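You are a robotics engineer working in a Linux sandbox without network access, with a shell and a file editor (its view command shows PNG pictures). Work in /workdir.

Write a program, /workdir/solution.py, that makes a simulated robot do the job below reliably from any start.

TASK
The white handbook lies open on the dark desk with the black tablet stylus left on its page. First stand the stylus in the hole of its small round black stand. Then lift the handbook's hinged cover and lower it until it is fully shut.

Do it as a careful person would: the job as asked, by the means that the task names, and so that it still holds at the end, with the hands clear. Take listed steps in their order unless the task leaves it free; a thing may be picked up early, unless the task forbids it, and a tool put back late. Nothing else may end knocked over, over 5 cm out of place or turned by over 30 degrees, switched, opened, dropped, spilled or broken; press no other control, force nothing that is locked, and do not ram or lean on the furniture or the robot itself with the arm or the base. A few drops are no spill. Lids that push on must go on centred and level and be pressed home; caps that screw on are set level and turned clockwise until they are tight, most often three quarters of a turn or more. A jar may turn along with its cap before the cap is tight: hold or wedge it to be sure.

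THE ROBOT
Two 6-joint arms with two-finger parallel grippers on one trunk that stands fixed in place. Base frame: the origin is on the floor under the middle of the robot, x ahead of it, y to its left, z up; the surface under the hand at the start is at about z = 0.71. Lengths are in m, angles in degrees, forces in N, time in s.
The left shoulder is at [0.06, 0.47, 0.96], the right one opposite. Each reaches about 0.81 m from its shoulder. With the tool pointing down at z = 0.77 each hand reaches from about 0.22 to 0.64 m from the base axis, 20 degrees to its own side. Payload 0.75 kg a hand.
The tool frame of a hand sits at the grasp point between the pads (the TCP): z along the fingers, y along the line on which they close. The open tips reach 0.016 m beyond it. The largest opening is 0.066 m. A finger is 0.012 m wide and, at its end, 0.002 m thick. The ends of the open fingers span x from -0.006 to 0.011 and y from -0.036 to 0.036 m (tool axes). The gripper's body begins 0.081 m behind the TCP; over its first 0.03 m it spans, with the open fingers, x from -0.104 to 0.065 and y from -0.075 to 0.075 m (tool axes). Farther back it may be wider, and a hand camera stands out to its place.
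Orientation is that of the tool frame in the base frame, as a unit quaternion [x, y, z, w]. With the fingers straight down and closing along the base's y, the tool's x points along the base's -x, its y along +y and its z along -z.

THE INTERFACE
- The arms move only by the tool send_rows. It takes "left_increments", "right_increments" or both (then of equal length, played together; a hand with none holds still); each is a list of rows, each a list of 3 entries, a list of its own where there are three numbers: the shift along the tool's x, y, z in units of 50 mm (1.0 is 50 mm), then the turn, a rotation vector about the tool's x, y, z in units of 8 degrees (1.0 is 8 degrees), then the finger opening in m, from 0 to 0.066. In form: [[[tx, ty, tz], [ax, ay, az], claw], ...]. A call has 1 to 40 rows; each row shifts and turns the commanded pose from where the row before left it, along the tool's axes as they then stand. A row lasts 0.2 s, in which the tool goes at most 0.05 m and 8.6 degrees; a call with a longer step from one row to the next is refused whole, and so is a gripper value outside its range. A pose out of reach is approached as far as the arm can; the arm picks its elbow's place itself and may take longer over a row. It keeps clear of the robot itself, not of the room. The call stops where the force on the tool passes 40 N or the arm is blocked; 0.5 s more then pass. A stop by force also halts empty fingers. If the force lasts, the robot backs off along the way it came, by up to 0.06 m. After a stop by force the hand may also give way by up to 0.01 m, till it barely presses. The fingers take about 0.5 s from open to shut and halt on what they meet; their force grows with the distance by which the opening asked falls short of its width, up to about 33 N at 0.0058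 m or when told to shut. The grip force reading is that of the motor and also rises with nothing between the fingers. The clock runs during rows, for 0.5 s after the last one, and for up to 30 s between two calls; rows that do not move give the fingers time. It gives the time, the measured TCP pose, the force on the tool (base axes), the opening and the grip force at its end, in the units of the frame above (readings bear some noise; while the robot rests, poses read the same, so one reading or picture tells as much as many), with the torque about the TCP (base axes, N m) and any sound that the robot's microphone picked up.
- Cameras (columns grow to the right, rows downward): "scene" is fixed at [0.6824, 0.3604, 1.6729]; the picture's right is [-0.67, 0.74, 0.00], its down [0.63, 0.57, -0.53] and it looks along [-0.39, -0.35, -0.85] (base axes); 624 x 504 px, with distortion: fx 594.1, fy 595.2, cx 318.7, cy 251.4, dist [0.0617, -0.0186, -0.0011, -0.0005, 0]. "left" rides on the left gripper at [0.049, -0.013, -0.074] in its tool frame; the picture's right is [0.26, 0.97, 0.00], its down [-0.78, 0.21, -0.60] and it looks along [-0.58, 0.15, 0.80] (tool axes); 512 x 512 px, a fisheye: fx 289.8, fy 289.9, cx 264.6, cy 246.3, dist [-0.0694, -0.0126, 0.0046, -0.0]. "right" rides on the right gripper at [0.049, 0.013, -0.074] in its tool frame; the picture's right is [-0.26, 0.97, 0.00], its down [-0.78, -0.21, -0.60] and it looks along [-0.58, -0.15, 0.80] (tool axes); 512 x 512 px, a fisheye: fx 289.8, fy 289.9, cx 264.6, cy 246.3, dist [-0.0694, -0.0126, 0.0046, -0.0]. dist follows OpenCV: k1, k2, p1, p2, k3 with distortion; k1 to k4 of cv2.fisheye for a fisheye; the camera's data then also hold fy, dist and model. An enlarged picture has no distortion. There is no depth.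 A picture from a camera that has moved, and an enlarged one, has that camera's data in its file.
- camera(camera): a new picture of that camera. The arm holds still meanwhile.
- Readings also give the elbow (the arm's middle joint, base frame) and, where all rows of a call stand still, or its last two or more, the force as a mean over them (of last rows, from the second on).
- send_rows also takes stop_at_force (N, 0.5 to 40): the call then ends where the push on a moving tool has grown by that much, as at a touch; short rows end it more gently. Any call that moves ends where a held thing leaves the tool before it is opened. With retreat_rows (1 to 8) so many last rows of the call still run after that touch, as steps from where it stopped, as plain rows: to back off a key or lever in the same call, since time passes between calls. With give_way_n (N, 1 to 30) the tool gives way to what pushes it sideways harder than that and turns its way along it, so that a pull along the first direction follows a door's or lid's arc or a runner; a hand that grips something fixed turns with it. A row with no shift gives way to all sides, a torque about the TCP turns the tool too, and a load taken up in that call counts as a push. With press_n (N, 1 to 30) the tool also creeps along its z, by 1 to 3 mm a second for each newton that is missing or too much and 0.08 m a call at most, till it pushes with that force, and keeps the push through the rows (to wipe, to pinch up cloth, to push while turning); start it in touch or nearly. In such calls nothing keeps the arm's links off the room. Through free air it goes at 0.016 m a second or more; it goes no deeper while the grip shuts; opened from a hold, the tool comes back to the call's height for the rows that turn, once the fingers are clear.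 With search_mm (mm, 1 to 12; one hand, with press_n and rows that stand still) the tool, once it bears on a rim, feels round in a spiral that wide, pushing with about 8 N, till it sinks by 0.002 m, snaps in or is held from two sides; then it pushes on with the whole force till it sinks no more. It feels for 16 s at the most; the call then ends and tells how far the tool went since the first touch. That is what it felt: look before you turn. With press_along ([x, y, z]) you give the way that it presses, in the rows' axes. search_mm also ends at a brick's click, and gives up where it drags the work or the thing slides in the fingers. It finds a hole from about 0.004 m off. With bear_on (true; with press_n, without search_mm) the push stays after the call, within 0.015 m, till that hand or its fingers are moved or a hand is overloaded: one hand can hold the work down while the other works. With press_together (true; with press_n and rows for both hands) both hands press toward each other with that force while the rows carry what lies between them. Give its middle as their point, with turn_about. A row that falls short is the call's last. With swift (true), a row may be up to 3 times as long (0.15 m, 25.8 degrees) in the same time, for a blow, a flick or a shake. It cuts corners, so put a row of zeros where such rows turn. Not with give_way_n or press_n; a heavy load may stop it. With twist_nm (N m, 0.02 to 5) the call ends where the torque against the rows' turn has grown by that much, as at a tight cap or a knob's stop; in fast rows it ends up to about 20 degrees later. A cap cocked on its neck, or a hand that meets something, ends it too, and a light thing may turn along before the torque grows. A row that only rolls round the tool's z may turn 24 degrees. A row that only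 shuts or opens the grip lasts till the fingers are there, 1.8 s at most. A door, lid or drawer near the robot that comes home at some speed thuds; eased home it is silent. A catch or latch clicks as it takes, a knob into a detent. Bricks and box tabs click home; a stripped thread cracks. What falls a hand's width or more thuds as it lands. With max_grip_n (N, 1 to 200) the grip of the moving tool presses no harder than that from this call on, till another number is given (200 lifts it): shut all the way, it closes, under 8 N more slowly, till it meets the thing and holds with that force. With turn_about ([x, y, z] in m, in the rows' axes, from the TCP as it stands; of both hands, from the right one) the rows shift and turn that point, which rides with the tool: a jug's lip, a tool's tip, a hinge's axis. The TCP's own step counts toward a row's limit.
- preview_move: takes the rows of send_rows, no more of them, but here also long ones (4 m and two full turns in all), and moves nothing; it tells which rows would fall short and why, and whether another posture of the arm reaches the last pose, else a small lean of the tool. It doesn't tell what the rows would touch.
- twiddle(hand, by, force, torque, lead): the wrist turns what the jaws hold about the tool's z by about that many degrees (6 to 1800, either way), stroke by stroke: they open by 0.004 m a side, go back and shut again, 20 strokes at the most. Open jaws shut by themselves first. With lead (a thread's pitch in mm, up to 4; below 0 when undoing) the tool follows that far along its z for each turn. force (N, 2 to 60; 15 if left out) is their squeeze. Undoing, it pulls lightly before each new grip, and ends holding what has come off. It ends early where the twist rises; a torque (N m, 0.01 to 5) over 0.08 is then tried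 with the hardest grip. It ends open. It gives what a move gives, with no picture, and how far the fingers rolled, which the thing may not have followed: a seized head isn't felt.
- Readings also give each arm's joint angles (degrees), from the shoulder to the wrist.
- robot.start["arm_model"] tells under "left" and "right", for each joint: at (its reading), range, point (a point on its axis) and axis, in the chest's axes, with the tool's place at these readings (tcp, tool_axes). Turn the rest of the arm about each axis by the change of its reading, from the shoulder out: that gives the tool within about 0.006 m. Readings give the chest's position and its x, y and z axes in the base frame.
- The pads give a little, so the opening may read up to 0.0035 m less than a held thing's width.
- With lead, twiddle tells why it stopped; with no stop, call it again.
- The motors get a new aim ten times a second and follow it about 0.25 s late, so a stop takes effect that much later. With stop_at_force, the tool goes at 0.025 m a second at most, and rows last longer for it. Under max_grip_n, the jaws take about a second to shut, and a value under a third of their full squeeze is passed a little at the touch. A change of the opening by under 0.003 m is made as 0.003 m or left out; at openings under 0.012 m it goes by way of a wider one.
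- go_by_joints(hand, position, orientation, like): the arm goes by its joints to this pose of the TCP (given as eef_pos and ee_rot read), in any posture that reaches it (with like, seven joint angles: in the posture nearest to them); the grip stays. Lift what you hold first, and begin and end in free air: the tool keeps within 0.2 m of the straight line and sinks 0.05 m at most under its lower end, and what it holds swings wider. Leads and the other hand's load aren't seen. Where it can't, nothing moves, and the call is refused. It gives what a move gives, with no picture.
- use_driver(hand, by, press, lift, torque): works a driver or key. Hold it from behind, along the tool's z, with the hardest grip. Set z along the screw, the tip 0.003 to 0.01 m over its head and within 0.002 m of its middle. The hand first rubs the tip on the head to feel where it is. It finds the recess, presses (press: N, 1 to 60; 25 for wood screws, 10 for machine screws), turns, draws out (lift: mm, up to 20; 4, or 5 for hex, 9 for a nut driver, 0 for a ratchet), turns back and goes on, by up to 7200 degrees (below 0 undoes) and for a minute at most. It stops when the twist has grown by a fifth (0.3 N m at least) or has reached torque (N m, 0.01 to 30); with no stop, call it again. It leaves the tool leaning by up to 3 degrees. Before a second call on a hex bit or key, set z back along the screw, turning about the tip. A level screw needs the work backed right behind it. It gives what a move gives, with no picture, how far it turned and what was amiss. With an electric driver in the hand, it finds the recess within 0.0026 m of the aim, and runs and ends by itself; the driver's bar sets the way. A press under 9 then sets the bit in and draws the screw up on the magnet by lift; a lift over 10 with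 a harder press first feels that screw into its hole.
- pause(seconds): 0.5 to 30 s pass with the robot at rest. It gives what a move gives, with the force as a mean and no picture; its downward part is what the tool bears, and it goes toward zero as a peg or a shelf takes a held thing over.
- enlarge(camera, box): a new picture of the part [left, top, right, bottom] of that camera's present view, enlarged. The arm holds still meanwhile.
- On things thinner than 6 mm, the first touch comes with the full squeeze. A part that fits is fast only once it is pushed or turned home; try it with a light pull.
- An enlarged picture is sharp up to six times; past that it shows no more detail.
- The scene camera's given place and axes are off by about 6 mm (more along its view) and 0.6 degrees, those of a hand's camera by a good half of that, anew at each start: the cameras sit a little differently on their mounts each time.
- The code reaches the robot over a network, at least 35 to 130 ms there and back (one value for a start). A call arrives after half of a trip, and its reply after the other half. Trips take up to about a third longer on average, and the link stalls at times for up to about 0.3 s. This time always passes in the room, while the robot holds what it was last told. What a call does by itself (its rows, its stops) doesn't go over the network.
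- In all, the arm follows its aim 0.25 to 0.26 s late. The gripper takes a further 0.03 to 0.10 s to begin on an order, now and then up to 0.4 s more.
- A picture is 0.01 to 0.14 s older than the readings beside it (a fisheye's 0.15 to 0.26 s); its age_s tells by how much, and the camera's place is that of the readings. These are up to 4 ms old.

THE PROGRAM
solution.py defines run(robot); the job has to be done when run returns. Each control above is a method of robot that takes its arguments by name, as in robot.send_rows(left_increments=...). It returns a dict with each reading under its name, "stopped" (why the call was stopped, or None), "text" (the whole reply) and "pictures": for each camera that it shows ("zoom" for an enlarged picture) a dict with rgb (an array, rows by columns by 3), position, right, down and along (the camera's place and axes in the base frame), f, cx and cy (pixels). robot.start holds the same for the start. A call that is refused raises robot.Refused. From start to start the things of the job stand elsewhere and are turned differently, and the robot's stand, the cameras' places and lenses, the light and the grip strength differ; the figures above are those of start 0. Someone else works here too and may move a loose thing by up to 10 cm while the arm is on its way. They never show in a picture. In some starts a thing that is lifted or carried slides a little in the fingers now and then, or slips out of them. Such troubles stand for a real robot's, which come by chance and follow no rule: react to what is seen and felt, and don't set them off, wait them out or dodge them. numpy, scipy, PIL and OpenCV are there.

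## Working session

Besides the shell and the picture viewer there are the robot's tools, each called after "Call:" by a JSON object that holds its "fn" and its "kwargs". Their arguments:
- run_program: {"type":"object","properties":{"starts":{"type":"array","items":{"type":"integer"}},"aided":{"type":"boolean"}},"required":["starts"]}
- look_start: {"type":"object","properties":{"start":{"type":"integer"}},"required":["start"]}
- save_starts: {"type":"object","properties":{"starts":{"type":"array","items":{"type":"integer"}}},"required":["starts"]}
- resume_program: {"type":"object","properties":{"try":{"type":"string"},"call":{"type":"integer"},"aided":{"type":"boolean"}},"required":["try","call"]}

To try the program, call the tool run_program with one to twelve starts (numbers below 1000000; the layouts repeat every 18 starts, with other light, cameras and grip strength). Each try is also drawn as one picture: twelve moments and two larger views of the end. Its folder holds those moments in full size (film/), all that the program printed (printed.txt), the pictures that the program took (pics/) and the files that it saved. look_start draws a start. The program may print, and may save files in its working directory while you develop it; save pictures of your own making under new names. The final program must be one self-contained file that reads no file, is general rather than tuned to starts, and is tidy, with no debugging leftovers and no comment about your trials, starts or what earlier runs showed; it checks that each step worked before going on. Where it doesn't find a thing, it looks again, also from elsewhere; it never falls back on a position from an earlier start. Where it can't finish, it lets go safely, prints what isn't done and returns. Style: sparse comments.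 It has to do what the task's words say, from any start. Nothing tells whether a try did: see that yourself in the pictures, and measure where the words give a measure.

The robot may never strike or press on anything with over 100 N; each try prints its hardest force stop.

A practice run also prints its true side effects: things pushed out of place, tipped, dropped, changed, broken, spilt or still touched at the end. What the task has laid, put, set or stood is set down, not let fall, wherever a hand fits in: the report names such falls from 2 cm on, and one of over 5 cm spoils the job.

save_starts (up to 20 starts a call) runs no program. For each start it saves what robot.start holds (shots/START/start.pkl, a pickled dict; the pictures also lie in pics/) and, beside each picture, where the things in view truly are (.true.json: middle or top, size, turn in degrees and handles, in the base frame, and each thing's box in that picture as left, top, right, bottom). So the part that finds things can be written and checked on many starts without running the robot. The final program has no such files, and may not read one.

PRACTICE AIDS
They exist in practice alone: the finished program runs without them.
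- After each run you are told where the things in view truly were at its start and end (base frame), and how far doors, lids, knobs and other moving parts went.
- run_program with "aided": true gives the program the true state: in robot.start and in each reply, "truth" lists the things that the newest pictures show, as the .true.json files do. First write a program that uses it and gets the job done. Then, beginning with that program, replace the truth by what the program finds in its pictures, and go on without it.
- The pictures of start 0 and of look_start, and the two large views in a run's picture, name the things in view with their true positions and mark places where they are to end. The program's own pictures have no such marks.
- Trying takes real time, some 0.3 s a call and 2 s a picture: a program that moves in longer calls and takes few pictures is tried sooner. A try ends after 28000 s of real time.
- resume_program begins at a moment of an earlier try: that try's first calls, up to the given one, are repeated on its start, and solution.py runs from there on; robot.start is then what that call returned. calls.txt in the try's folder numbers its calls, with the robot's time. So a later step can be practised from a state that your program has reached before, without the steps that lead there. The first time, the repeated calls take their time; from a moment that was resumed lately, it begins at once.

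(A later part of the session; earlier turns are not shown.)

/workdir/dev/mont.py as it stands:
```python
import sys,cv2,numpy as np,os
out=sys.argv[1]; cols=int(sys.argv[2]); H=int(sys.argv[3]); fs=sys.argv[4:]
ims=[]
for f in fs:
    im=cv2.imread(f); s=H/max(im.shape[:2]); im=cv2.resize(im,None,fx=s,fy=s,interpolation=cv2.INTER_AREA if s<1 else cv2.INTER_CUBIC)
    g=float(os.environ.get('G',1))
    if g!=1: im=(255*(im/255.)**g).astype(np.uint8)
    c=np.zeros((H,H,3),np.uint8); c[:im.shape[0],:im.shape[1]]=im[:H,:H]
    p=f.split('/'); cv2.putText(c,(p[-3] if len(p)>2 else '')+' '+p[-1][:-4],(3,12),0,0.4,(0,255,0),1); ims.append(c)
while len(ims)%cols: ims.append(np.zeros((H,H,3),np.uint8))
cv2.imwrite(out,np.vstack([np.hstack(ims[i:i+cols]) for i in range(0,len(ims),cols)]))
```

```bash
cd /workdir; cat runs/012_start2/printed.txt | cut -c1-260; ls runs/012_start2; cat dev/dbg.py dev/build.sh
```

```text
[1]book [388.4  13.6  -0.8] [21 24 24 20 21 23] t=0.0 handbook [[0.39, 0.0, 0.717], -90.0, 0]
[2]   mount left [-2.   3.9  1.7] 54
[3]   localise left [ 0.2 10.2  0.1] [-1.5 -1.3 -0.1] [ 4  8  0 24 18  8] err [1.8 8.3 1. ] [-1.5 -1.3 -0.1] 
[4]   mount right [-0.3 -2.5  0.3] 60
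[5]   localise right [-3.8 16.8 -2. ] [-0.4 -1.7  1.1] [11 23 21  6  0  0] err [-1.5 17.2 -0.5] [-0.4 -1.7  1.1] 
[6]book [388.4  13.6  -0.8] [21 24 24 20 20 23] t=18.1 handbook [[0.39, 0.0, 0.717], -90.0, 0]
[7]   stand [ 484.9 -231.6  710.2] hole 1.0 22 38 2
stand [ 484.9 -231.6  710. ] t=18.1 pen stand [[0.49, -0.245, 0.723], -159.0, 0]
[8][9]   lying [(array([339.5, -22.9, 729.5]), 179, 0.41), (array([345.5, -22.7, 729.5]), -1, 0.82)]
stylus [345.5 -22.7 729.5] -1 t=18.1 stylus [[0.344, -0.037, 0.73], -90.0, 91]
grasp (0.07500000000000001, 35.0)
[10]   localise right [-5.4  2.6  2. ] [-0.   0.1  0.9] [22  5 13  0 14  0] err [-6.8 21.1  1.3] [-0.4 -1.5  1.9] 
[11]   sight [ 0.9 -0.2  0.6] [0.3 0.3 0.2] [-0.2  5.   0. ] [-0.   0.   4.6] 34 0.12 p [344.2 -23.7 778.3] t=25.8 stylus [[0.383, -0.069, 0.73], -94.0, 91]
[12]book [388.4  13.6  -0.8] [21 24 24 20 20 23] t=35.2 handbook [[0.39, 0.0, 0.717], -90.0, 0]
[13]   stand [ 484.9 -231.7  710.3] hole 1.0 21 40 0
stand [ 484.9 -231.7  710. ] t=35.2 pen stand [[0.49, -0.245, 0.723], -159.0, 0]
[14][15]   lying [(array([382.9, -55.1, 729.5]), -4, 0.82), (array([375.5, -54.2, 729.5]), 176, 0.36)]
stylus [382.9 -55.1 729.5] -4 t=35.2 stylus [[0.383, -0.069, 0.73], -94.0, 91]
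grasp (0.07500000000000001, 35.0)
[16]   localise right [ 1.6 -0.3 -0.1] [-0.  -0.   0.2] [20  0 21  0  5  0] err [-5.2 21.1  1.2] [-0.4 -1.6  2.1] 
[17]   sight [0.4 0.8 0.7] [-0.1  0.5  0. ] [-0.1 -1.6 -0. ] [-0.  -0.1  0.1] 36 0.73 p [385.2 -54.5 780.8] t=42.7 stylus [[0.383, -0.069, 0.73], -94.0, 91]
[18]   sight [0.5 0.8 0.7] [-0.1  0.3 -0.1] [0.  0.1 0. ] [-0.  -0.2  0. ] 27 0.74 p [383.3 -56.7 760.2] t=44.2 stylus [[0.383, -0.069, 0.73], -94.0, 91]
[19]   sight [0.2 0.8 0.1] [ 0.   0.4 -0.2] [ 2.8 -0.   0. ] [-0.  -0.2 -0.2] 20 0.51 p [380.3 -58.4 742.4] t=48.2 stylus [[0.383, -0.069, 0.73], -94.0, 91]
   miss [5.1 1.3 2.2]
   gripped 0.01 t=51.9 stylus [[0.382, -0.077, 0.763], -94.0, 91]
[20]   localise left [-3.1 -4.8 -0.4] [-0.3 -0.6  0.2] [ 9 20 16  0  2  0] err [-0.5  3.2  1. ] [-1.8 -1.9  0.1] 
[21]   stand [ 483.2 -236.7  710. ] hole 1.0 23 15 2
[22]   stand [ 484.7 -232.   709.8] hole 1.0 20 14 2
[23]   localise left [-4.9  6.   0.1] [-0.5  1.3 -0.9] [24 21 14  6 13  0] err [-7.2  7.9  0.1] [-2.3 -0.6 -0.7] 
[24]   stand [ 487.5 -233.8  710.4] hole 1.0 21 30 4
[25]   stand [ 485.  -231.7  709.9] hole 1.0 20 32 4
[27]   upright [ -5.7 -15.9 -15.6] [-5.   0.2] 1.4 [0.9, 0.18]
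aim [ -5.9 -17.4  49.6] [0.4 4.3] middle [ -5.4 -11.8 125.9] t=74.7 stylus [[0.485, -0.253, 0.847], -170.0, 1] pen stand [[0.49, -0.245, 0.723], -159.0, 0]
   reach right 12 [-0.1  0.6 -1.5]
[28]   localise left [-0.2  1.7  0.4] [-0.3 -0.1 -0.1] [21 21 15  6 13  0] err [-7.4  9.2  0.8] [-2.6 -0.7 -0.9] 
[29]   stand [ 488.6 -235.3  710.7] hole 1.0 22 30 4
[30]   stand [ 484.9 -231.7  710. ] hole 1.0 23 27 3
[31]   localise left [ 4.4 -3.4  5.7] [ 0.4 -1.9  0.8] [ 7 23 20  0  1  0] err [-0.3  6.2  6.1] [-2.2 -2.6 -0.1] 
[32]   stand [ 480.5 -230.1  709.7] hole 1.0 24 17 2
[33]   stand [ 484.7 -231.8  709.9] hole 1.0 21 16 1
[35]   upright [-1.3  5.5  2.9] [-2.1  0.1] 1.47 [0.18, 0.72]
aim [-0.9  3.9 43.5] [-0.2  2. ] middle [ -1.2   6.6 119.9] t=101.0 stylus [[0.488, -0.242, 0.839], -170.0, 4] pen stand [[0.49, -0.245, 0.723], -159.0, 0]
   reach right 12 [ 1.3  0.5 -2.6]
[36]   localise left [-4.7 -6.9 -2.3] [-0.7 -0.1  0.9] [ 2 21 17  0  2  0] err [-3.9 -1.1  4.6] [-2.8 -2.7  0.9] 
[37]   stand [ 488.9 -252.   710.2] hole 0.1 2 7 2
[38]   localise left [-1.1  8.5 -3.5] [ 0.7  1.8 -1.4] [23 22 15  4 14  0] err [-7.6  6.8 -1. ] [-2.2 -0.9 -0.5] 
[39]   stand [ 488.  -233.5  710.3] hole 1.0 23 33 3
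[40]   stand [ 485.3 -232.   709.6] hole 1.0 19 29 4
[41]   upright [-0.9  1.  -0.2] [ 2.3 -1.4] 0.52 [0.4]
[42]   stand [ 484.9 -231.7  710.2] hole 1.0 18 37 0
stand [ 484.9 -231.7  710. ] t=126.8 pen stand [[0.49, -0.245, 0.723], -159.0, 0]
[43]   localise left [0.5 2.  0.6] [-0.3  0.  -0.3] [23 24 12  6 12  0] err [-7.3  8.2 -0.2] [-2.5 -0.9 -0.8] 
[44]   stand [ 488.6 -235.6  710.3] hole 1.0 18 29 2
[45]   stand [ 484.8 -231.6  709.9] hole 1.0 20 30 2
[46]   localise left [12.5 -1.3 11.8] [-2.4 -2.8  1.4] [ 7 20 18  0  1  0] err [ 9.4  4.9 14.4] [-4.8 -3.7  0.6] 
[47]   stand [ 488.2 -242.1  710.1] hole 1.0 18 18 1
[48]   stand [ 484.9 -231.6  710.1] hole 1.0 22 19 1
[50]   upright [-6.  -7.7 -9.8] [0.3 0.4] 1.42 [0.45, 0.8]
aim [-5.6 -5.8 55.7] [-0.4 -0.6] middle [ -6.1  -6.6 132.2] t=137.6 stylus [[0.482, -0.251, 0.847], -170.0, 2] pen stand [[0.49, -0.245, 0.723], -159.0, 0]
   reach right 9 [-0.  -0.1 -0.4]
[51]   localise left [-9.6 -1.8 -7.1] [ 3.4  1.5 -0.4] [ 8 21 16  0  1  0] err [-2.   6.   3.3] [-1.4 -2.2  0.1] 
[52]   stand [ 484.5 -237.7  710.1] hole 1.0 20 14 0
[53]   stand [ 484.8 -231.7  710. ] hole 1.0 19 13 0
[54]   localise left [-3.3  3.5 -0.7] [-0.9  1.6 -0.9] [23 22 21  2 11  0] err [-7.3  7.8  1.7] [-2.3 -0.7 -0.7] 
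[55]   stand [ 488.3 -234.5  710.4] hole 1.0 21 30 2
[56]   stand [ 485.  -231.7  709.9] hole 1.0 21 30 2
[58]   upright [-0.1  1.5  1. ] [-1.9 -1.3] 1.62 [0.88, 0.62]
aim [ 0.8  0.8 40.4] [-1.4  1.8] middle [ -1.1   3.1 116.9] t=158.2 stylus [[0.49, -0.243, 0.832], -170.0, 2] pen stand [[0.49, -0.245, 0.723], -159.0, 0]
sunk [ 0.8  0.6 -1.6] 0.01 t=177.2 stylus [[0.491, -0.246, 0.79], -170.0, 1] pen stand [[0.49, -0.246, 0.723], -159.0, 0]
released t=184.9 stylus [[0.489, -0.252, 0.79], -169.0, 6] pen stand [[0.49, -0.246, 0.723], -159.0, 0]
[59]   localise left [0.3 1.4 0. ] [-0.2  0.  -0.1] [23 23 20  4 12  0] err [-7.2  8.9  1.8] [-2.5 -0.6 -0.9] 
[60]   stand [ 488.6 -237.   710.6] hole 0.56 10 24 1
[61]   localise left [ 3.5 -1.9  5.1] [-0.3 -1.9  1.2] [ 9 20 13  0  3  0] err [-0.5  6.8  7.3] [-2.8 -2.6  0.3] 
[62]   stand [ 477.2 -222.9  710.5] hole 0.67 9 13 3
[63]book [388.4  13.3  -0.8] [22 23 21 23 23 23] t=202.7 handbook [[0.39, 0.0, 0.717], -90.0, 0]
[64]   stand [ 484.8 -233.1  710.1] hole 0.36 14 37 3
[65]   stand [ 467.9 -238.   710. ] hole 0.41 3 1 1
[66]   stand [ 574.5 -122.3  710.1] hole 0.59 5 2 2
[67]   stand [ 582.5 -185.1  710. ] hole 0.79 8 2 2
[68]   localise left [ 0.3  2.3 -8. ] [ 0.7  1.  -0.7] [18 20 10 21 13 16] err [-1.2  9.4 -1.4] [-2.1 -1.6 -0.4] 
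[69]   stand [ 464.8 -200.9  710. ] hole 0.32 5 3 2
[70]   stand [ 485.1 -233.6  710.1] hole 0.59 10 2 12
[71]   stand [ 413.8 -126.3  710.1] hole 0.14 4 2 2
[72]   stand [ 387.3 -125.6  710. ] hole 0.06 3 2 6
[73]   localise left [-2.4 -1.1  1.1] [-0.4  0.3  0.4] [20 23 21  1  8  0] err [-3.5  7.9  0. ] [-2.5 -1.3  0. ] 
[74]   stand [ 488.1 -238.   711.1] hole 0.58 10 35 2
[75]   stand [ 508.6 -278.   710.1] hole 0.16 3 1 4
[76]   stand [ 475.4 -466.7  710. ] hole 0.53 6 2 1
[77]   stand [ 437.4 -466.3  710. ] hole 0.42 6 3 2
[78]   localise left [-0.4  0.4  0.3] [ 0.4 -0.7  0.4] [20 14 23  5  8  0] err [-2.8  8.7 -0. ] [-2.1 -2.   0.4] 
[79]   stand [ 486.9 -240.6  710.3] hole 0.74 12 21 3
stand [ 486.9 -240.6  710. ] t=218.7 pen stand [[0.49, -0.246, 0.723], -159.0, 0]
[80][81]   lying [(array([490.7, 146.7, 716.1]), -87, 0.22), (array([489.7, 172.2, 716.1]), 93, 0.26)]
[82][83]   lying [(array([488.1, 190.4, 715.5]), -86, 0.36), (array([488. , 197.6, 716.3]), 93, 0.35)]
[84][85]   lying [(array([498.4, -15.4, 716. ]), -90, 0.34), (array([498.6,   0.8, 716. ]), 89, 0.28)]
[86][87]   lying [(array([492.4, 103.9, 716.2]), -90, 0.24), (array([492. ,  88.9, 716. ]), 89, 0.34)]
[88]   localise right [ 3.4 -1.8 -1.1] [-0.6 -1.  -1.3] [23 22  9  7 19  0] err [-0.4 19.3  0.9] [-1.2 -1.4  0.6] 
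[89][90]   lying [(array([351.1, 125.9, 729.6]), 178, 0.31), (array([366.7, 125.3, 730.3]), -1, 0.35)]
[91][92]   lying [(array([282.9,  -8.7, 716. ]), -92, 0.36), (array([283.1,   6.9, 716. ]), 90, 0.34)]
[93][94]   lying [(array([283.1,   9.9, 716. ]), -91, 0.35), (array([283.2,  14.7, 716. ]), 90, 0.32)]
[95][96]   lying [(array([284.1, 101.1, 716. ]), -90, 0.39), (array([284.1,  91. , 716. ]), 90, 0.36)]
[97]   localise right [-2.7 -3.3  0.5] [-0.8  0.3  0.7] [22  7 15  0  0  0] err [-3.4 15.5  1.2] [-2.  -1.1  1.3] 
[98][99]   lying [(array([ 565.4, -319.6,  716. ]), -81, 0.45), (array([ 565.9, -323.4,  716. ]), 97, 0.49)]
[100][101]   lying [(array([ 565.5, -319.6,  716. ]), -81, 0.43), (array([ 563.8, -307.4,  716. ]), 97, 0.46)]
[102][103]   lying [(array([ 572.6, -371.8,  716. ]), -81, 0.42), (array([ 572.1, -364.3,  716. ]), 99, 0.43)]
[104][105]   lying [(array([ 562.3, -292.5,  716. ]), -83, 0.46), (array([ 556.8, -256.2,  716. ]), 97, 0.32)]
[106]   localise left [ 2.1  1.1 -0.8] [ 0.   0.3 -0.8] [20 19 11 23 12 18] err [-0.9  9.2 -1.1] [-2.1 -1.7 -0.4] 
[107][108]   lying [(array([282.8,   5. , 716. ]), -91, 0.39), (array([282.9,  10.7, 716. ]), 90, 0.43)]
[109][110]   lying [(array([283.1,  22. , 716. ]), -92, 0.41), (array([283.1,  18.7, 716. ]), 90, 0.42)]
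[111][112]   lying [(array([ 437.9, -164.7,  716. ]), -54, 0.27), (array([ 433.6, -158.2,  716. ]), 128, 0.2)]
[113][114]   lying [(array([283.8,  67.8, 716. ]), -92, 0.3), (array([283.9,  78. , 716. ]), 90, 0.35)]
[115]   localise left [-2.4 -0.3  1.1] [-0.5  0.2  0.4] [19 22 21  1  8  0] err [-3.2  8.5  0.5] [-2.6 -1.5 -0.1] 
[116][117]   lying [(array([ 533.1, -324.8,  716. ]), -66, 0.2), (array([ 527.3, -315.6,  716. ]), 114, 0.18)]
[118][119]   lying [(array([ 537.4, -333.6,  716. ]), -66, 0.26), (array([ 532.9, -326.5,  716. ]), 114, 0.2)]
[120][121]   lying [(array([ 514.7, -285.9,  716. ]), -62, 0.24), (array([ 523.6, -302. ,  716. ]), 118, 0.26)]
[122][123]   lying [(array([ 568.2, -318.2,  716. ]), -83, 0.42), (array([ 568.4, -320.9,  716. ]), 98, 0.39)]
[124]   localise left [-0.3 -0.   0.2] [ 0.4 -0.5  0.5] [18 16 23  5  7  0] err [-2.5  8.9  0.2] [-2.2 -1.9  0.4] 
[125][126]   lying [(array([ 499.1, -380.6,  716. ]), -88, 0.2), (array([ 496.4, -336.7,  716. ]), 98, 0.23)]
[127][128]   lying [(array([ 493., -319.,  716.]), -87, 0.28), (array([ 492.6, -320.2,  716. ]), 94, 0.36)]
[129][130]   lying [(array([ 502.5, -415.9,  716. ]), -88, 0.16), (array([ 501.2, -414.3,  716. ]), 91, 0.22)]
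[131][132]   lying [(array([ 503.2, -426.1,  716. ]), -89, 0.19), (array([ 505.8, -454.7,  716. ]), 98, 0.2)]
[133][134]   lying [(array([491. , 151.7, 716.9]), -86, 0.2), (array([489.6, 172.7, 716.1]), 92, 0.34)]
[135][136]   lying [(array([488.2, 191.4, 715.8]), -86, 0.39), (array([487.8, 198.9, 716.1]), 93, 0.36)]
[137][138]   lying [(array([498.4, -12.2, 716. ]), -90, 0.32), (array([498.6,   2.2, 716. ]), 89, 0.32)]
[139][140]   lying [(array([491.9,  99.5, 715.7]), -89, 0.28), (array([492. ,  88.5, 716. ]), 89, 0.38)]
Not done: the stylus is not in its stand and the handbook is not shut (the stylus is not to be seen).
calls.txt
film
film.png
fit001.jpg
fit002.jpg
fit003.jpg
fit004.jpg
fit005.jpg
fit006.jpg
fit007.jpg
fit008.jpg
fit009.jpg
fit010.jpg
fit011.jpg
fit012.jpg
fit013.jpg
fit014.jpg
fit015.jpg
fit016.jpg
fit017.jpg
fit018.jpg
fit019.jpg
fit020.jpg
fit021.jpg
fit022.jpg
fit023.jpg
fit024.jpg
fit025.jpg
fit026.jpg
fit027.jpg
fit028.jpg
fit029.jpg
fit030.jpg
fit031.jpg
fit032.jpg
fit033.jpg
fit034.jpg
fit035.jpg
fit036.jpg
fit037.jpg
fit038.jpg
fit039.jpg
fit040.jpg
fit041.jpg
fit042.jpg
fit043.jpg
fit044.jpg
fit045.jpg
fit046.jpg
fit047.jpg
fit048.jpg
fit049.jpg
fit050.jpg
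fit051.jpg
fit052.jpg
fit053.jpg
fit054.jpg
fit055.jpg
fit056.jpg
fit057.jpg
fit058.jpg
fit059.jpg
fit060.jpg
fit061.jpg
fit062.jpg
fit063.jpg
fit064.jpg
fit065.jpg
fit066.jpg
fit067.jpg
fit068.jpg
fit069.jpg
fit070.jpg
fit071.jpg
fit072.jpg
fit073.jpg
fit074.jpg
fit075.jpg
fit076.jpg
fit077.jpg
fit078.jpg
fit079.jpg
fit080.jpg
fit081.jpg
fit082.jpg
fit083.jpg
fit084.jpg
fit085.jpg
fit086.jpg
fit087.jpg
fit088.jpg
fit089.jpg
fit090.jpg
fit091.jpg
fit092.jpg
fit093.jpg
fit094.jpg
fit095.jpg
fit096.jpg
fit097.jpg
fit098.jpg
fit099.jpg
fit100.jpg
fit101.jpg
fit102.jpg
fit103.jpg
fit104.jpg
fit105.jpg
fit106.jpg
fit107.jpg
fit108.jpg
fit109.jpg
fit110.jpg
fit111.jpg
fit112.jpg
fit113.jpg
fit114.jpg
fit115.jpg
fit116.jpg
fit117.jpg
fit118.jpg
fit119.jpg
fit120.jpg
fit121.jpg
fit122.jpg
fit123.jpg
fit124.jpg
fit125.jpg
fit126.jpg
fit127.jpg
fit128.jpg
fit129.jpg
fit130.jpg
fit131.jpg
fit132.jpg
fit133.jpg
fit134.jpg
fit135.jpg
fit136.jpg
fit137.jpg
fit138.jpg
fit139.jpg
fit140.jpg
pics
printed.txt
solution.py


np.set_printoptions(suppress=True, linewidth=220, precision=1, legacy='1.25')
DRAW = {'on': True, 'n': 0, 'ims': [], 'save': True, 'truth': {}}
def draw(pairs, seen):
    if not DRAW['on']: return
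    groups = {}
    for (v, o), ok in zip(pairs, seen):
        im = groups.setdefault(id(v.rgb), (255 * (v.rgb[..., ::-1] / 255.) ** 0.65).astype(np.uint8).copy())
        for i, u in enumerate(v.project(o[:, 0])):
            if np.abs(u).max() < 2000: cv2.circle(im, tuple(np.round(u * 16).astype(int).tolist()), 20, (0, 220, 0) if ok[i] else (0, 0, 255), -1, cv2.LINE_AA, 4)
    for im in groups.values():
        DRAW['n'] += 1
        if DRAW['save']: cv2.imwrite('fit%03d.jpg' % DRAW['n'], im)
        else: DRAW['ims'].append(im)
    if DRAW['save']: print('[%d]' % DRAW['n'], end='')
def heard(reply):
    if reply.get('stopped'): print('STOPPED', reply['time'], reply['stopped'])
    for k, v in reply.items():
        if any(w in k for w in ('sound', 'hear', 'short', 'micro')): print('NOTE', reply['time'], k, str(v)[:200])
    if 'truth' in reply: DRAW['truth'] = {t['name']: t for t in reply['truth']}
    DRAW['time'] = reply.get('time')
def tell(*names):
    T = DRAW['truth']
    return 't=%s ' % DRAW.get('time') + ' '.join('%s %s' % (n, [T[n].get(k) for k in ('centre', 'yaw', 'tilt', 'now') if k in T[n]]) for n in names if n in T)
#!/bin/sh
cd /workdir/dev
if [ "$1" = final ]; then grep -v '#D$' main.py > ../solution.py; else cat main.py dbg.py $1 > ../solution.py; fi
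python3 -m py_compile ../solution.py
```

```bash
cd /workdir; sed -n 730,775p dev/main.py
```

```text
                and clearance("left", p, R, other) > 0.08 and clearance("right", *right_pose, line(nib, eye)[3:]) > 0.01):
            poses.append((p, R, unit(eye - nib), norm(eye - nib)))

    def worth(pair):
        (_, _, a, far_a), (_, _, b, far_b) = pair
        return min(np.arccos(a @ b), 0.75) - 0.5 * (far_a + far_b) + 2.5 * min(a[2], b[2], 0.58)

    return [pose[:2] for pose in max(itertools.combinations(poses, 2), key=worth)] if len(poses) > 1 else None


# The cover's angle and the distance from the hinge at which a fingertip bears it.
LIFT = [(178, 0.195)] + [(angle, np.interp(angle, [145, 171], [0.18, 0.195])) for angle in range(171, 86, -7)]
LOWER = ([(angle, np.interp(angle, [10, 66], [0.195, 0.18])) for angle in range(66, 9, -7)]
         + [(6, 0.197), (3.5, 0.2), (2, 0.205), (1.3, 0.211), (0.8, 0.216), (0.5, 0.222), (0.4, 0.23), (0.4, 0.24)])


def bearing_pose(book, side, x, yaw, angle, radius):
    """The pose of an open hand whose lower fingertip lies at this place on the cover's way."""
    sign, roll = (1, -55) if side == "left" else (-1, 48)
    R = book.R @ tilted(yaw, 0, roll)
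    return book.point(HINGE + x * X - radius * rot(X, -angle) @ Y) - R @ (FINGERTIP * [1, sign, 1]), R


def plan_cover(book, stand):
    """For each hand its place along the cover's edge and its yaw, or None."""
    stylus = line(stand, stand + 0.16 * Z)
    options = []
    for x, yaw in grid(steps(0.075, 0.015), steps(30, 10)):
        poses = [bearing_pose(book, "right", x, yaw, *at) for at in ((72, 0.18), (45, 0.19), (25, 0.19), (10, 0.2), LOWER[-1])]
        room = min(posture("right", *pose)[0] for pose in poses)
        gap = min(min(clearance("right", *pose, stylus) - 0.012, clearance("right", *pose, PLATFORM)) for pose in poses)
        if room > 2 and gap > 0.003:
            options.append((min(room, 12) / 4 + min(gap, 0.035) * 200 - 10 * abs(x) - abs(yaw) / 40, x, yaw, room, gap))
    for _, x, yaw, room, gap in sorted(options, reverse=True):
        other = gripper_corners(*bearing_pose(book, "right", x, yaw, 72, 0.18))
        for left_x in sorted(steps(0.075, 0.015), key=abs):
            poses = [bearing_pose(book, "left", left_x, 0, *at) for at in (LIFT[0], (145, 0.18), (75, 0.18))]
            if (abs(left_x - x) > 0.07 and clearance("left", *poses[-1], other) > 0.025
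                    and all(posture("left", *pose)[0] > 5 and clearance("left", *pose, PLATFORM) > 0.025 for pose in poses)):
                print('   cover plan', round(left_x, 3), round(x, 3), yaw, 'room', round(room), 'gap', round(gap, 3))  #D
                return (left_x, 0), (x, yaw)
    return None


# ---------------------------------------------------------------- the job
```

```bash
cd /workdir/runs/012_start2; python3 ../../dev/mont.py /tmp/m.png 4 450 fit026.jpg fit027.jpg fit034.jpg fit035.jpg fit037.jpg fit041.jpg fit049.jpg fit050.jpg fit057.jpg fit058.jpg fit060.jpg fit062.jpg
```

```text
(no output)
```

View /tmp/m.png

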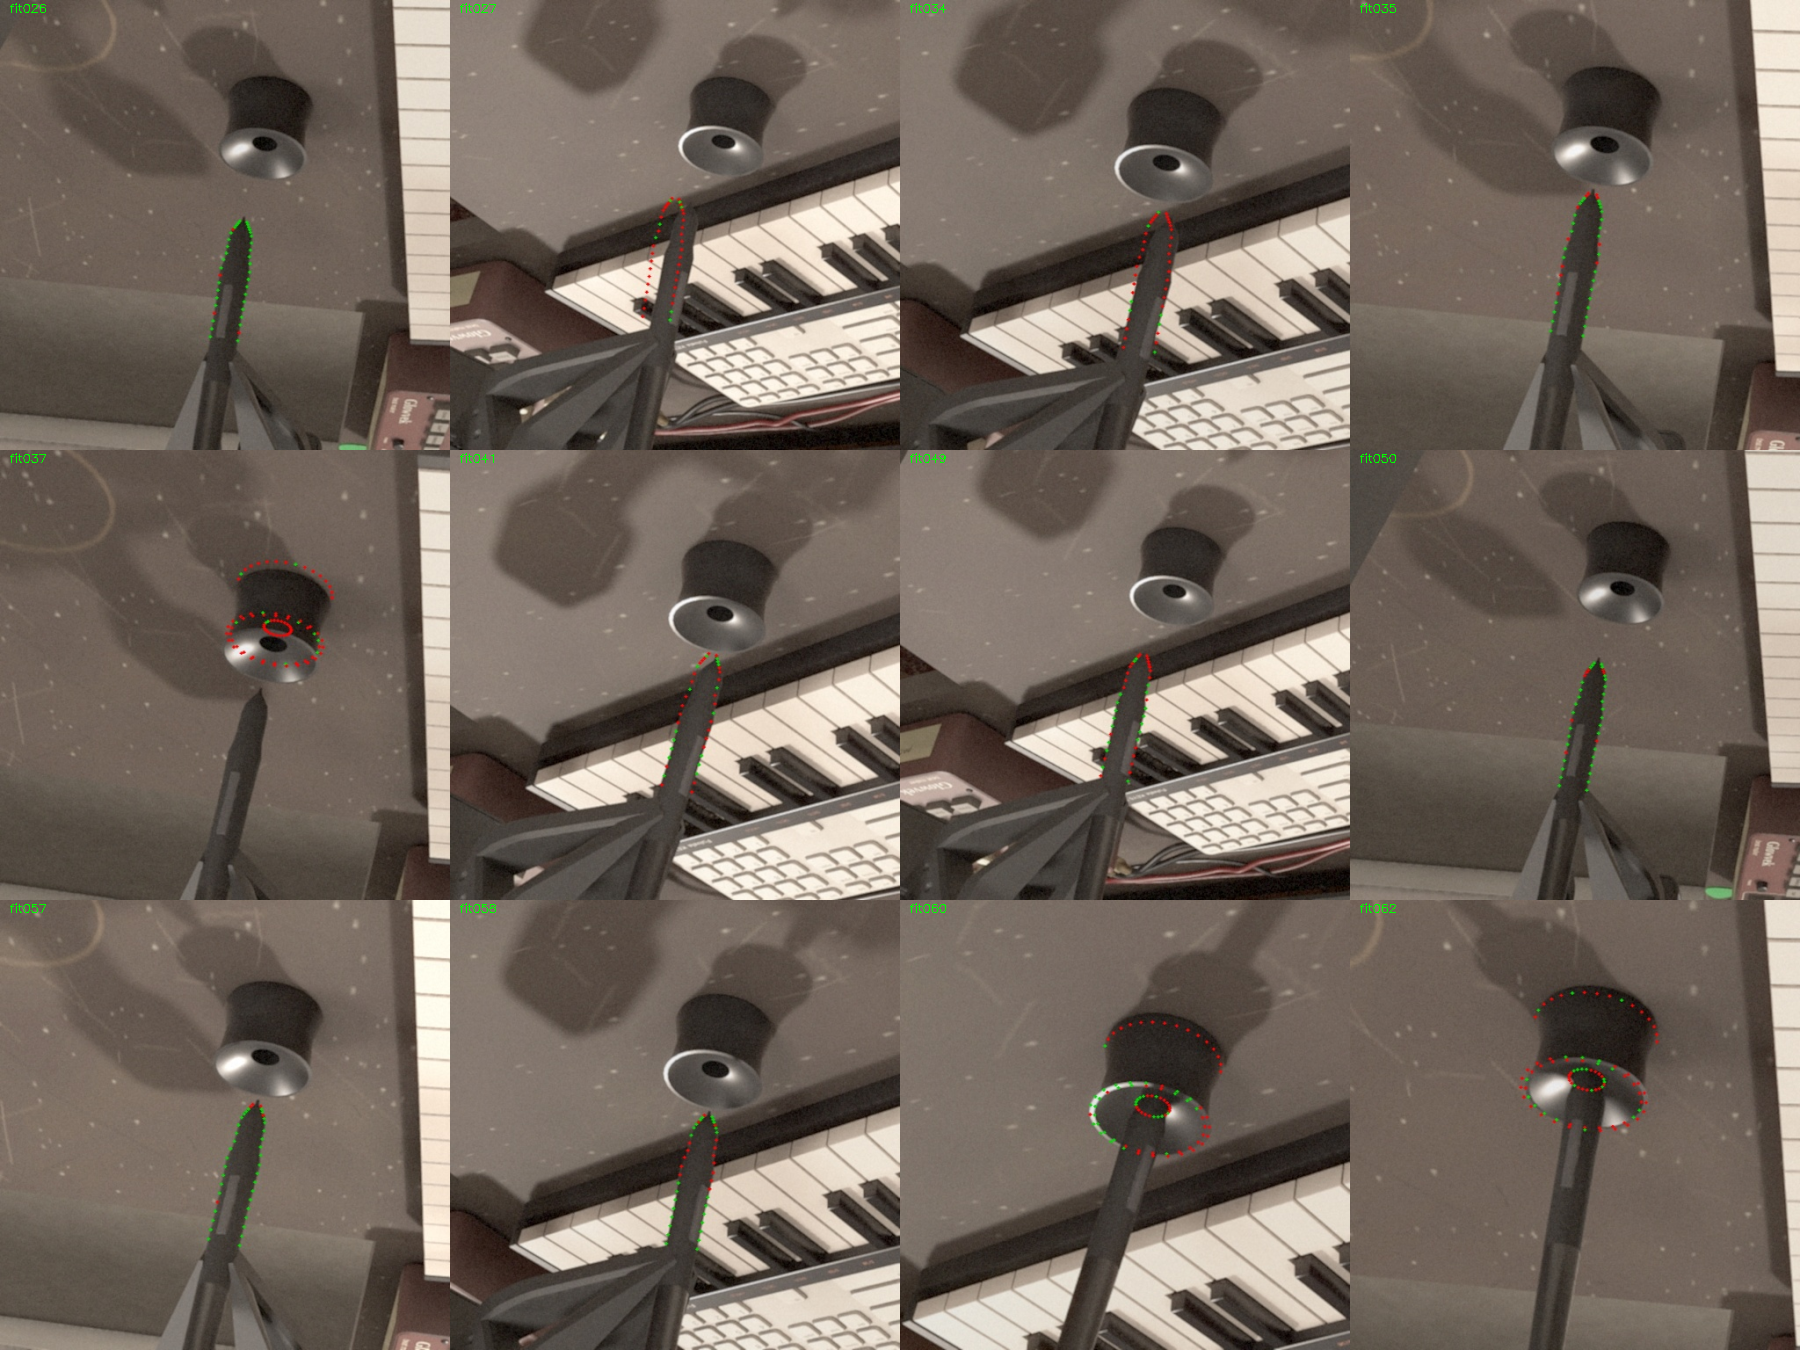

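```bash
cd /workdir/runs/012_start2; python3 ../../dev/mont.py /tmp/m.png 3 600 fit020.jpg fit031.jpg fit036.jpg fit046.jpg fit051.jpg fit023.jpg; sed -n 1,200p calls.txt | cut -c1-150 | head -120
```

```text
1 0.1 s camera
2 2.6 s send_rows
3 4.0 s send_rows
4 4.0 s camera
5 4.1 s camera
6 6.6 s send_rows
7 8.4 s send_rows
8 11.3 s send_rows
9 12.7 s send_rows
10 12.8 s camera
11 12.9 s camera
12 15.3 s send_rows
13 18.1 s send_rows
14 18.2 s camera
15 18.6 s camera
16 19.1 s enlarge
17 19.2 s camera
18 19.5 s enlarge
19 22.6 s send_rows
20 24.3 s send_rows
21 24.4 s camera
22 25.8 s send_rows
23 25.8 s camera
24 26.9 s send_rows
25 28.3 s send_rows
26 30.4 s send_rows
27 32.8 s send_rows
28 35.2 s send_rows
29 35.2 s camera
30 35.7 s camera
31 36.2 s enlarge
32 36.3 s camera
33 36.6 s enlarge
34 39.5 s send_rows
35 41.3 s send_rows
36 41.3 s camera
37 42.7 s send_rows
38 42.8 s camera
39 44.2 s send_rows
40 44.2 s camera
41 45.3 s send_rows
42 46.3 s send_rows
43 47.3 s send_rows
44 48.2 s send_rows
45 48.3 s camera
46 50.0 s send_rows
47 51.9 s send_rows
48 54.2 s send_rows
49 60.4 s send_rows
50 61.7 s send_rows
51 68.1 s send_rows
52 68.1 s camera
53 68.2 s enlarge
54 74.7 s send_rows
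55 74.8 s camera
56 74.8 s enlarge
57 77.9 s send_rows
58 79.9 s send_rows
59 80.9 s send_rows
60 81.8 s send_rows
61 83.8 s send_rows
62 84.8 s send_rows
63 86.8 s send_rows
64 87.7 s send_rows
65 89.7 s send_rows
66 91.6 s send_rows
67 92.6 s send_rows
68 94.6 s send_rows
69 94.6 s camera
70 94.7 s enlarge
71 101.0 s send_rows
72 101.0 s camera
73 101.2 s enlarge
74 102.5 s send_rows
75 104.5 s send_rows
76 106.5 s send_rows
77 107.4 s send_rows
78 108.4 s send_rows
79 109.3 s send_rows
80 111.3 s send_rows
81 112.3 s send_rows
82 114.2 s send_rows
83 115.2 s send_rows
84 116.2 s send_rows
85 118.2 s send_rows
86 118.2 s camera
87 118.3 s enlarge
88 124.8 s send_rows
89 124.9 s camera
90 125.0 s enlarge
91 126.8 s send_rows
92 126.9 s camera
93 127.5 s enlarge
94 128.8 s send_rows
95 130.0 s send_rows
96 131.1 s send_rows
97 131.2 s camera
98 131.3 s enlarge
99 137.6 s send_rows
100 137.6 s camera
101 137.7 s enlarge
102 140.8 s send_rows
103 142.7 s send_rows
104 143.7 s send_rows
105 144.7 s send_rows
106 146.6 s send_rows
107 147.6 s send_rows
108 148.6 s send_rows
109 150.5 s send_rows
110 151.5 s send_rows
111 151.6 s camera
112 151.7 s enlarge
113 158.2 s send_rows
114 158.2 s camera
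115 158.3 s enlarge
116 159.7 s send_rows
117 160.7 s send_rows
118 161.6 s send_rows
119 162.6 s send_rows
120 163.7 s send_rows
```

View /tmp/m.png

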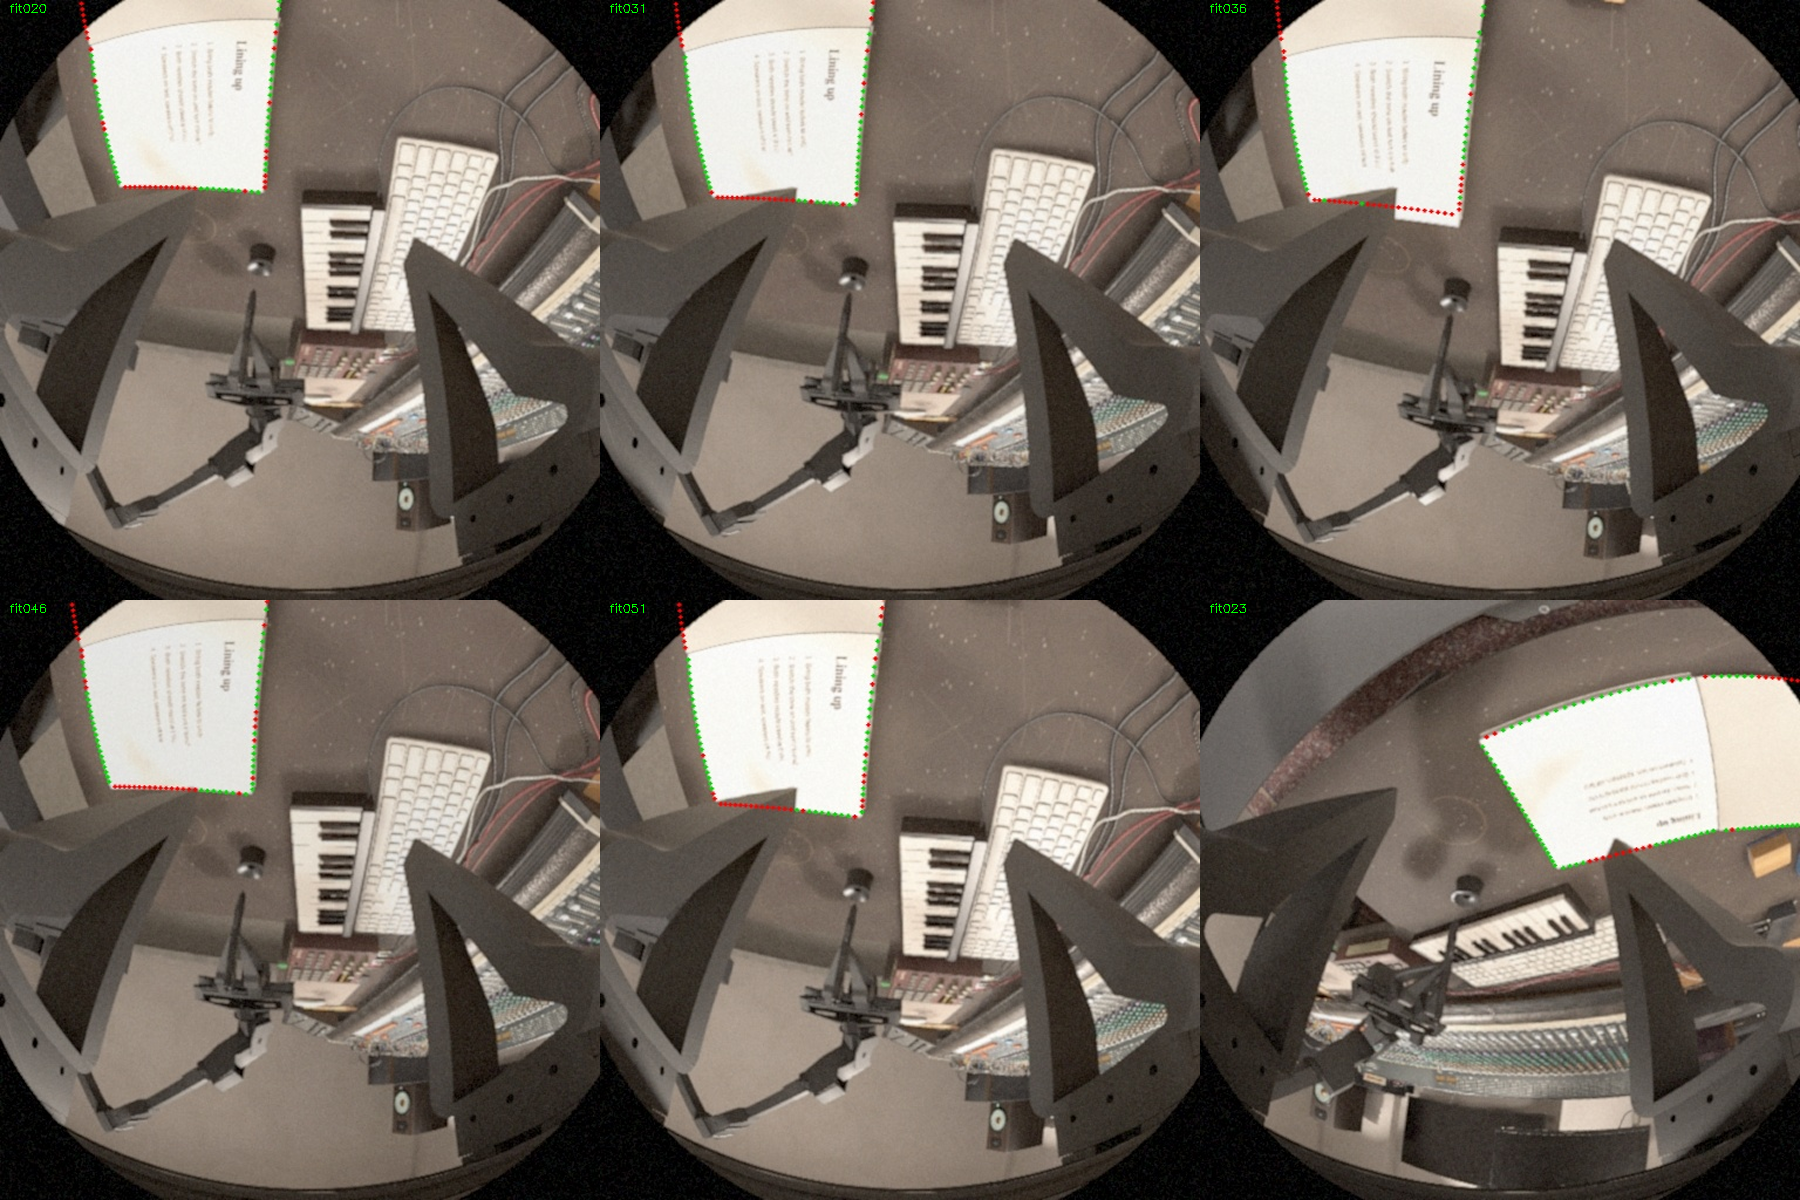

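```bash
cd /workdir; ls runs/012_start2/pics | head -80 | tr '\n' ' '; cat dev/cam.py; cat runs/012_start2/pics/$(ls runs/012_start2/pics | grep json | sed -n 25p) | head -40
```

```text
000_left.json 000_left.png 000_right.json 000_right.png 000_scene.json 000_scene.png 001_scene.json 001_scene.png 004_left.json 004_left.png 005_left.json 005_left.png 012_right.json 012_right.png 013_right.json 013_right.png 017_scene.json 017_scene.png 018_scene.json 018_scene.png 019_zoom.json 019_zoom.png 020_scene.json 020_scene.png 021_zoom.json 021_zoom.png 025_right.json 025_right.png 027_right.json 027_right.png 034_scene.json 034_scene.png 035_scene.json 035_scene.png 036_zoom.json 036_zoom.png 037_scene.json 037_scene.png 038_zoom.json 038_zoom.png 041_right.json 041_right.png 044_right.json 044_right.png 046_right.json 046_right.png 052_right.json 052_right.png 062_left.json 062_left.png 063_zoom.json 063_zoom.png 066_left.json 066_left.png 067_zoom.json 067_zoom.png 083_left.json 083_left.png 084_zoom.json 084_zoom.png 087_left.json 087_left.png 088_zoom.json 088_zoom.png 103_left.json 103_left.png 104_zoom.json 104_zoom.png 108_left.json 108_left.png 109_zoom.json 109_zoom.png 111_scene.json 111_scene.png 112_zoom.json 112_zoom.png 116_left.json 116_left.png 117_zoom.json 117_zoom.png import numpy as np, cv2, json, pickle, glob
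from scipy.spatial.transform import Rotation as Rot
from scipy.ndimage import map_coordinates, gaussian_filter
from scipy.optimize import least_squares
X,Y,Z=np.eye(3)
def unit(v): return v/np.linalg.norm(v,axis=-1,keepdims=True)
def load(path):
    d=json.load(open(path+'.json')); d['rgb']=cv2.imread(path+'.png')[...,::-1].copy(); return d
class View:
    def __init__(s,pic):
        s.rgb=pic['rgb']; s.gray=s.rgb.astype(np.float32).mean(2)
        s.p=np.array(pic['position'],float)
        s.R=Rot.from_matrix(np.array([pic['right'],pic['down'],pic['along']],float).T).as_matrix()
        s.f=np.array([pic['f'],pic.get('fy',pic['f'])]); s.c=np.array([pic['cx'],pic['cy']])
        s.model=pic.get('model'); s.k=np.array(pic.get('dist',[0]*5),float)
    def project(s,P):
        q=(np.asarray(P,float)-s.p)@s.R
        if s.model=='fisheye':
            r=np.hypot(q[...,0],q[...,1])+1e-12; t=np.arctan2(r,q[...,2]); t2=t*t; k=s.k
            m=q[...,:2]*(t*(1+t2*(k[0]+t2*(k[1]+t2*(k[2]+t2*k[3]))))/r)[...,None]
        else:
            m=q[...,:2]/np.maximum(q[...,2:],1e-6); k=s.k
            x,y=m[...,0],m[...,1]; r2=np.minimum(x*x+y*y,2); g=1+r2*(k[0]+r2*(k[1]+r2*k[4]))
            m=np.stack([x*g+2*k[2]*x*y+k[3]*(r2+2*x*x),y*g+k[2]*(r2+2*y*y)+2*k[3]*x*y],-1)
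        return m*s.f+s.c
    def rays(s,uv):
        m=((np.asarray(uv,float)-s.c)/s.f); sh=m.shape[:-1]; m=m.reshape(-1,1,2)
        if s.model=='fisheye':
            m=m[:,0]; rd=np.linalg.norm(m,axis=1)+1e-12; t=rd.copy(); k=s.k
            for _ in range(12): t2=t*t; t=rd/(1+t2*(k[0]+t2*(k[1]+t2*(k[2]+t2*k[3]))))
            q=np.c_[m*(np.sin(t)/rd)[:,None],np.cos(t)]
        else:
            m=cv2.undistortPoints(m,np.eye(3),s.k)[:,0]; q=unit(np.c_[m,np.ones(len(m))])
        return (q@s.R.T).reshape(sh+(3,))
    def on_plane(s,uv,z):
        d=s.rays(uv); return s.p+d*((z-s.p[2])/d[...,2])[...,None]
    def sample(s,uv,img=None):
        return map_coordinates(s.gray if img is None else img,[uv[...,1],uv[...,0]],order=1,cval=np.nan)
def book_edges(c,yaw=0,phi=170,W=0.2,L=0.22,LC=0.22,top=0.724,hz=0.725):
    # returns list of (a,b,outward)
    R=Rot.from_euler('z',yaw,degrees=True).as_matrix(); o=np.array([c[0],c[1],0])
    u=np.array([0,-np.cos(np.radians(phi)),np.sin(np.radians(phi))]); h=np.array([0,L/2,hz])
    w=W/2
    E=[([-w,-L/2,top],[w,-L/2,top],-Y),([-w,-L/2,top],[-w,L/2,top],-X),([w,-L/2,top],[w,L/2,top],X),
       (h-w*X,h-w*X+LC*u,-X),(h+w*X,h+w*X+LC*u,X),(h-w*X+LC*u,h+w*X+LC*u,u)]
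    return [(o+R@np.array(a),o+R@np.array(b),R@n) for a,b,n in E]
def edge_points(v,E,reach,n=30):
    out=[]
    for i,(a,b,nn) in enumerate(E):
        P=a+np.linspace(0.04,0.96,n)[:,None]*(b-a)
        uv=v.project(P); t=unit(v.project(P+1e-4*(b-a))-uv); N=np.c_[t[:,1],-t[:,0]]
        N*=np.sign(((v.project(P+1e-4*nn)-uv)*N).sum(1))[:,None]
        s=np.arange(-reach-4,reach+4.01,0.25)
        g=v.sample(uv[:,None]+s[None,:,None]*N[:,None])
        for j in range(n):
            d=g[j,:-24]-g[j,24:]
            if np.isnan(d).all(): continue
            k=np.nanargmax(d)
            if d[k]<60 or g[j,k]<140: continue
            seg=g[j,k:k+25]
            if np.isnan(seg).any(): continue
            pos=s[k]+0.25*np.sum((seg[:-1]+seg[1:])/2-seg[-1])/(seg[0]-seg[-1])
            out.append((i,P[j],uv[j]+pos*N[j],N[j],seg[-1]))
    return out
def fit_cam(v,E,sp=0.01,sr=4,use=None,start=30):
    p0,R0=v.p.copy(),v.R.copy(); x=np.zeros(6)
    def put(x): v.p=p0+x[:3]; v.R=Rot.from_rotvec(x[3:]).as_matrix()@R0
    for reach in (start,20,10,5,3,3):
        M=[m for m in edge_points(v,E,reach) if use is None or m[0] in use]
        if len(M)<10: break
        P=np.array([m[1] for m in M]);U=np.array([m[2] for m in M]);N=np.array([m[3] for m in M])
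        def res(x):
            put(x); e=((v.project(P)-U)*N).sum(1); c=reach/5
            return np.r_[np.sign(e)*c*np.sqrt(np.log1p((e/c)**2))/0.7,x[:3]/sp,np.degrees(x[3:])/sr]
        x=least_squares(res,x,x_scale=0.01).x; put(x)
    e=((v.project(P)-U)*N).sum(1)
    return x,M,e
def true_of(s):
    T={}
    for c in ['scene','left','right']:
        for t in json.load(open(f'/workdir/shots/{s}/pics/000_{c}.true.json'))['things']: T[t['name']]=t
    return T
{"position": [0.5255, 0.1705, 1.0264], "right": [0.991, 0.1082, -0.0794], "down": [0.1265, -0.5567, 0.8211], "along": [0.0446, -0.8236, -0.5653], "f": 289.8, "cx": 264.6, "cy": 246.3, "fy": 289.9, "dist": [-0.0694, -0.0126, 0.0046, -0.0], "model": "fisheye", "age_s": 0.231}
```

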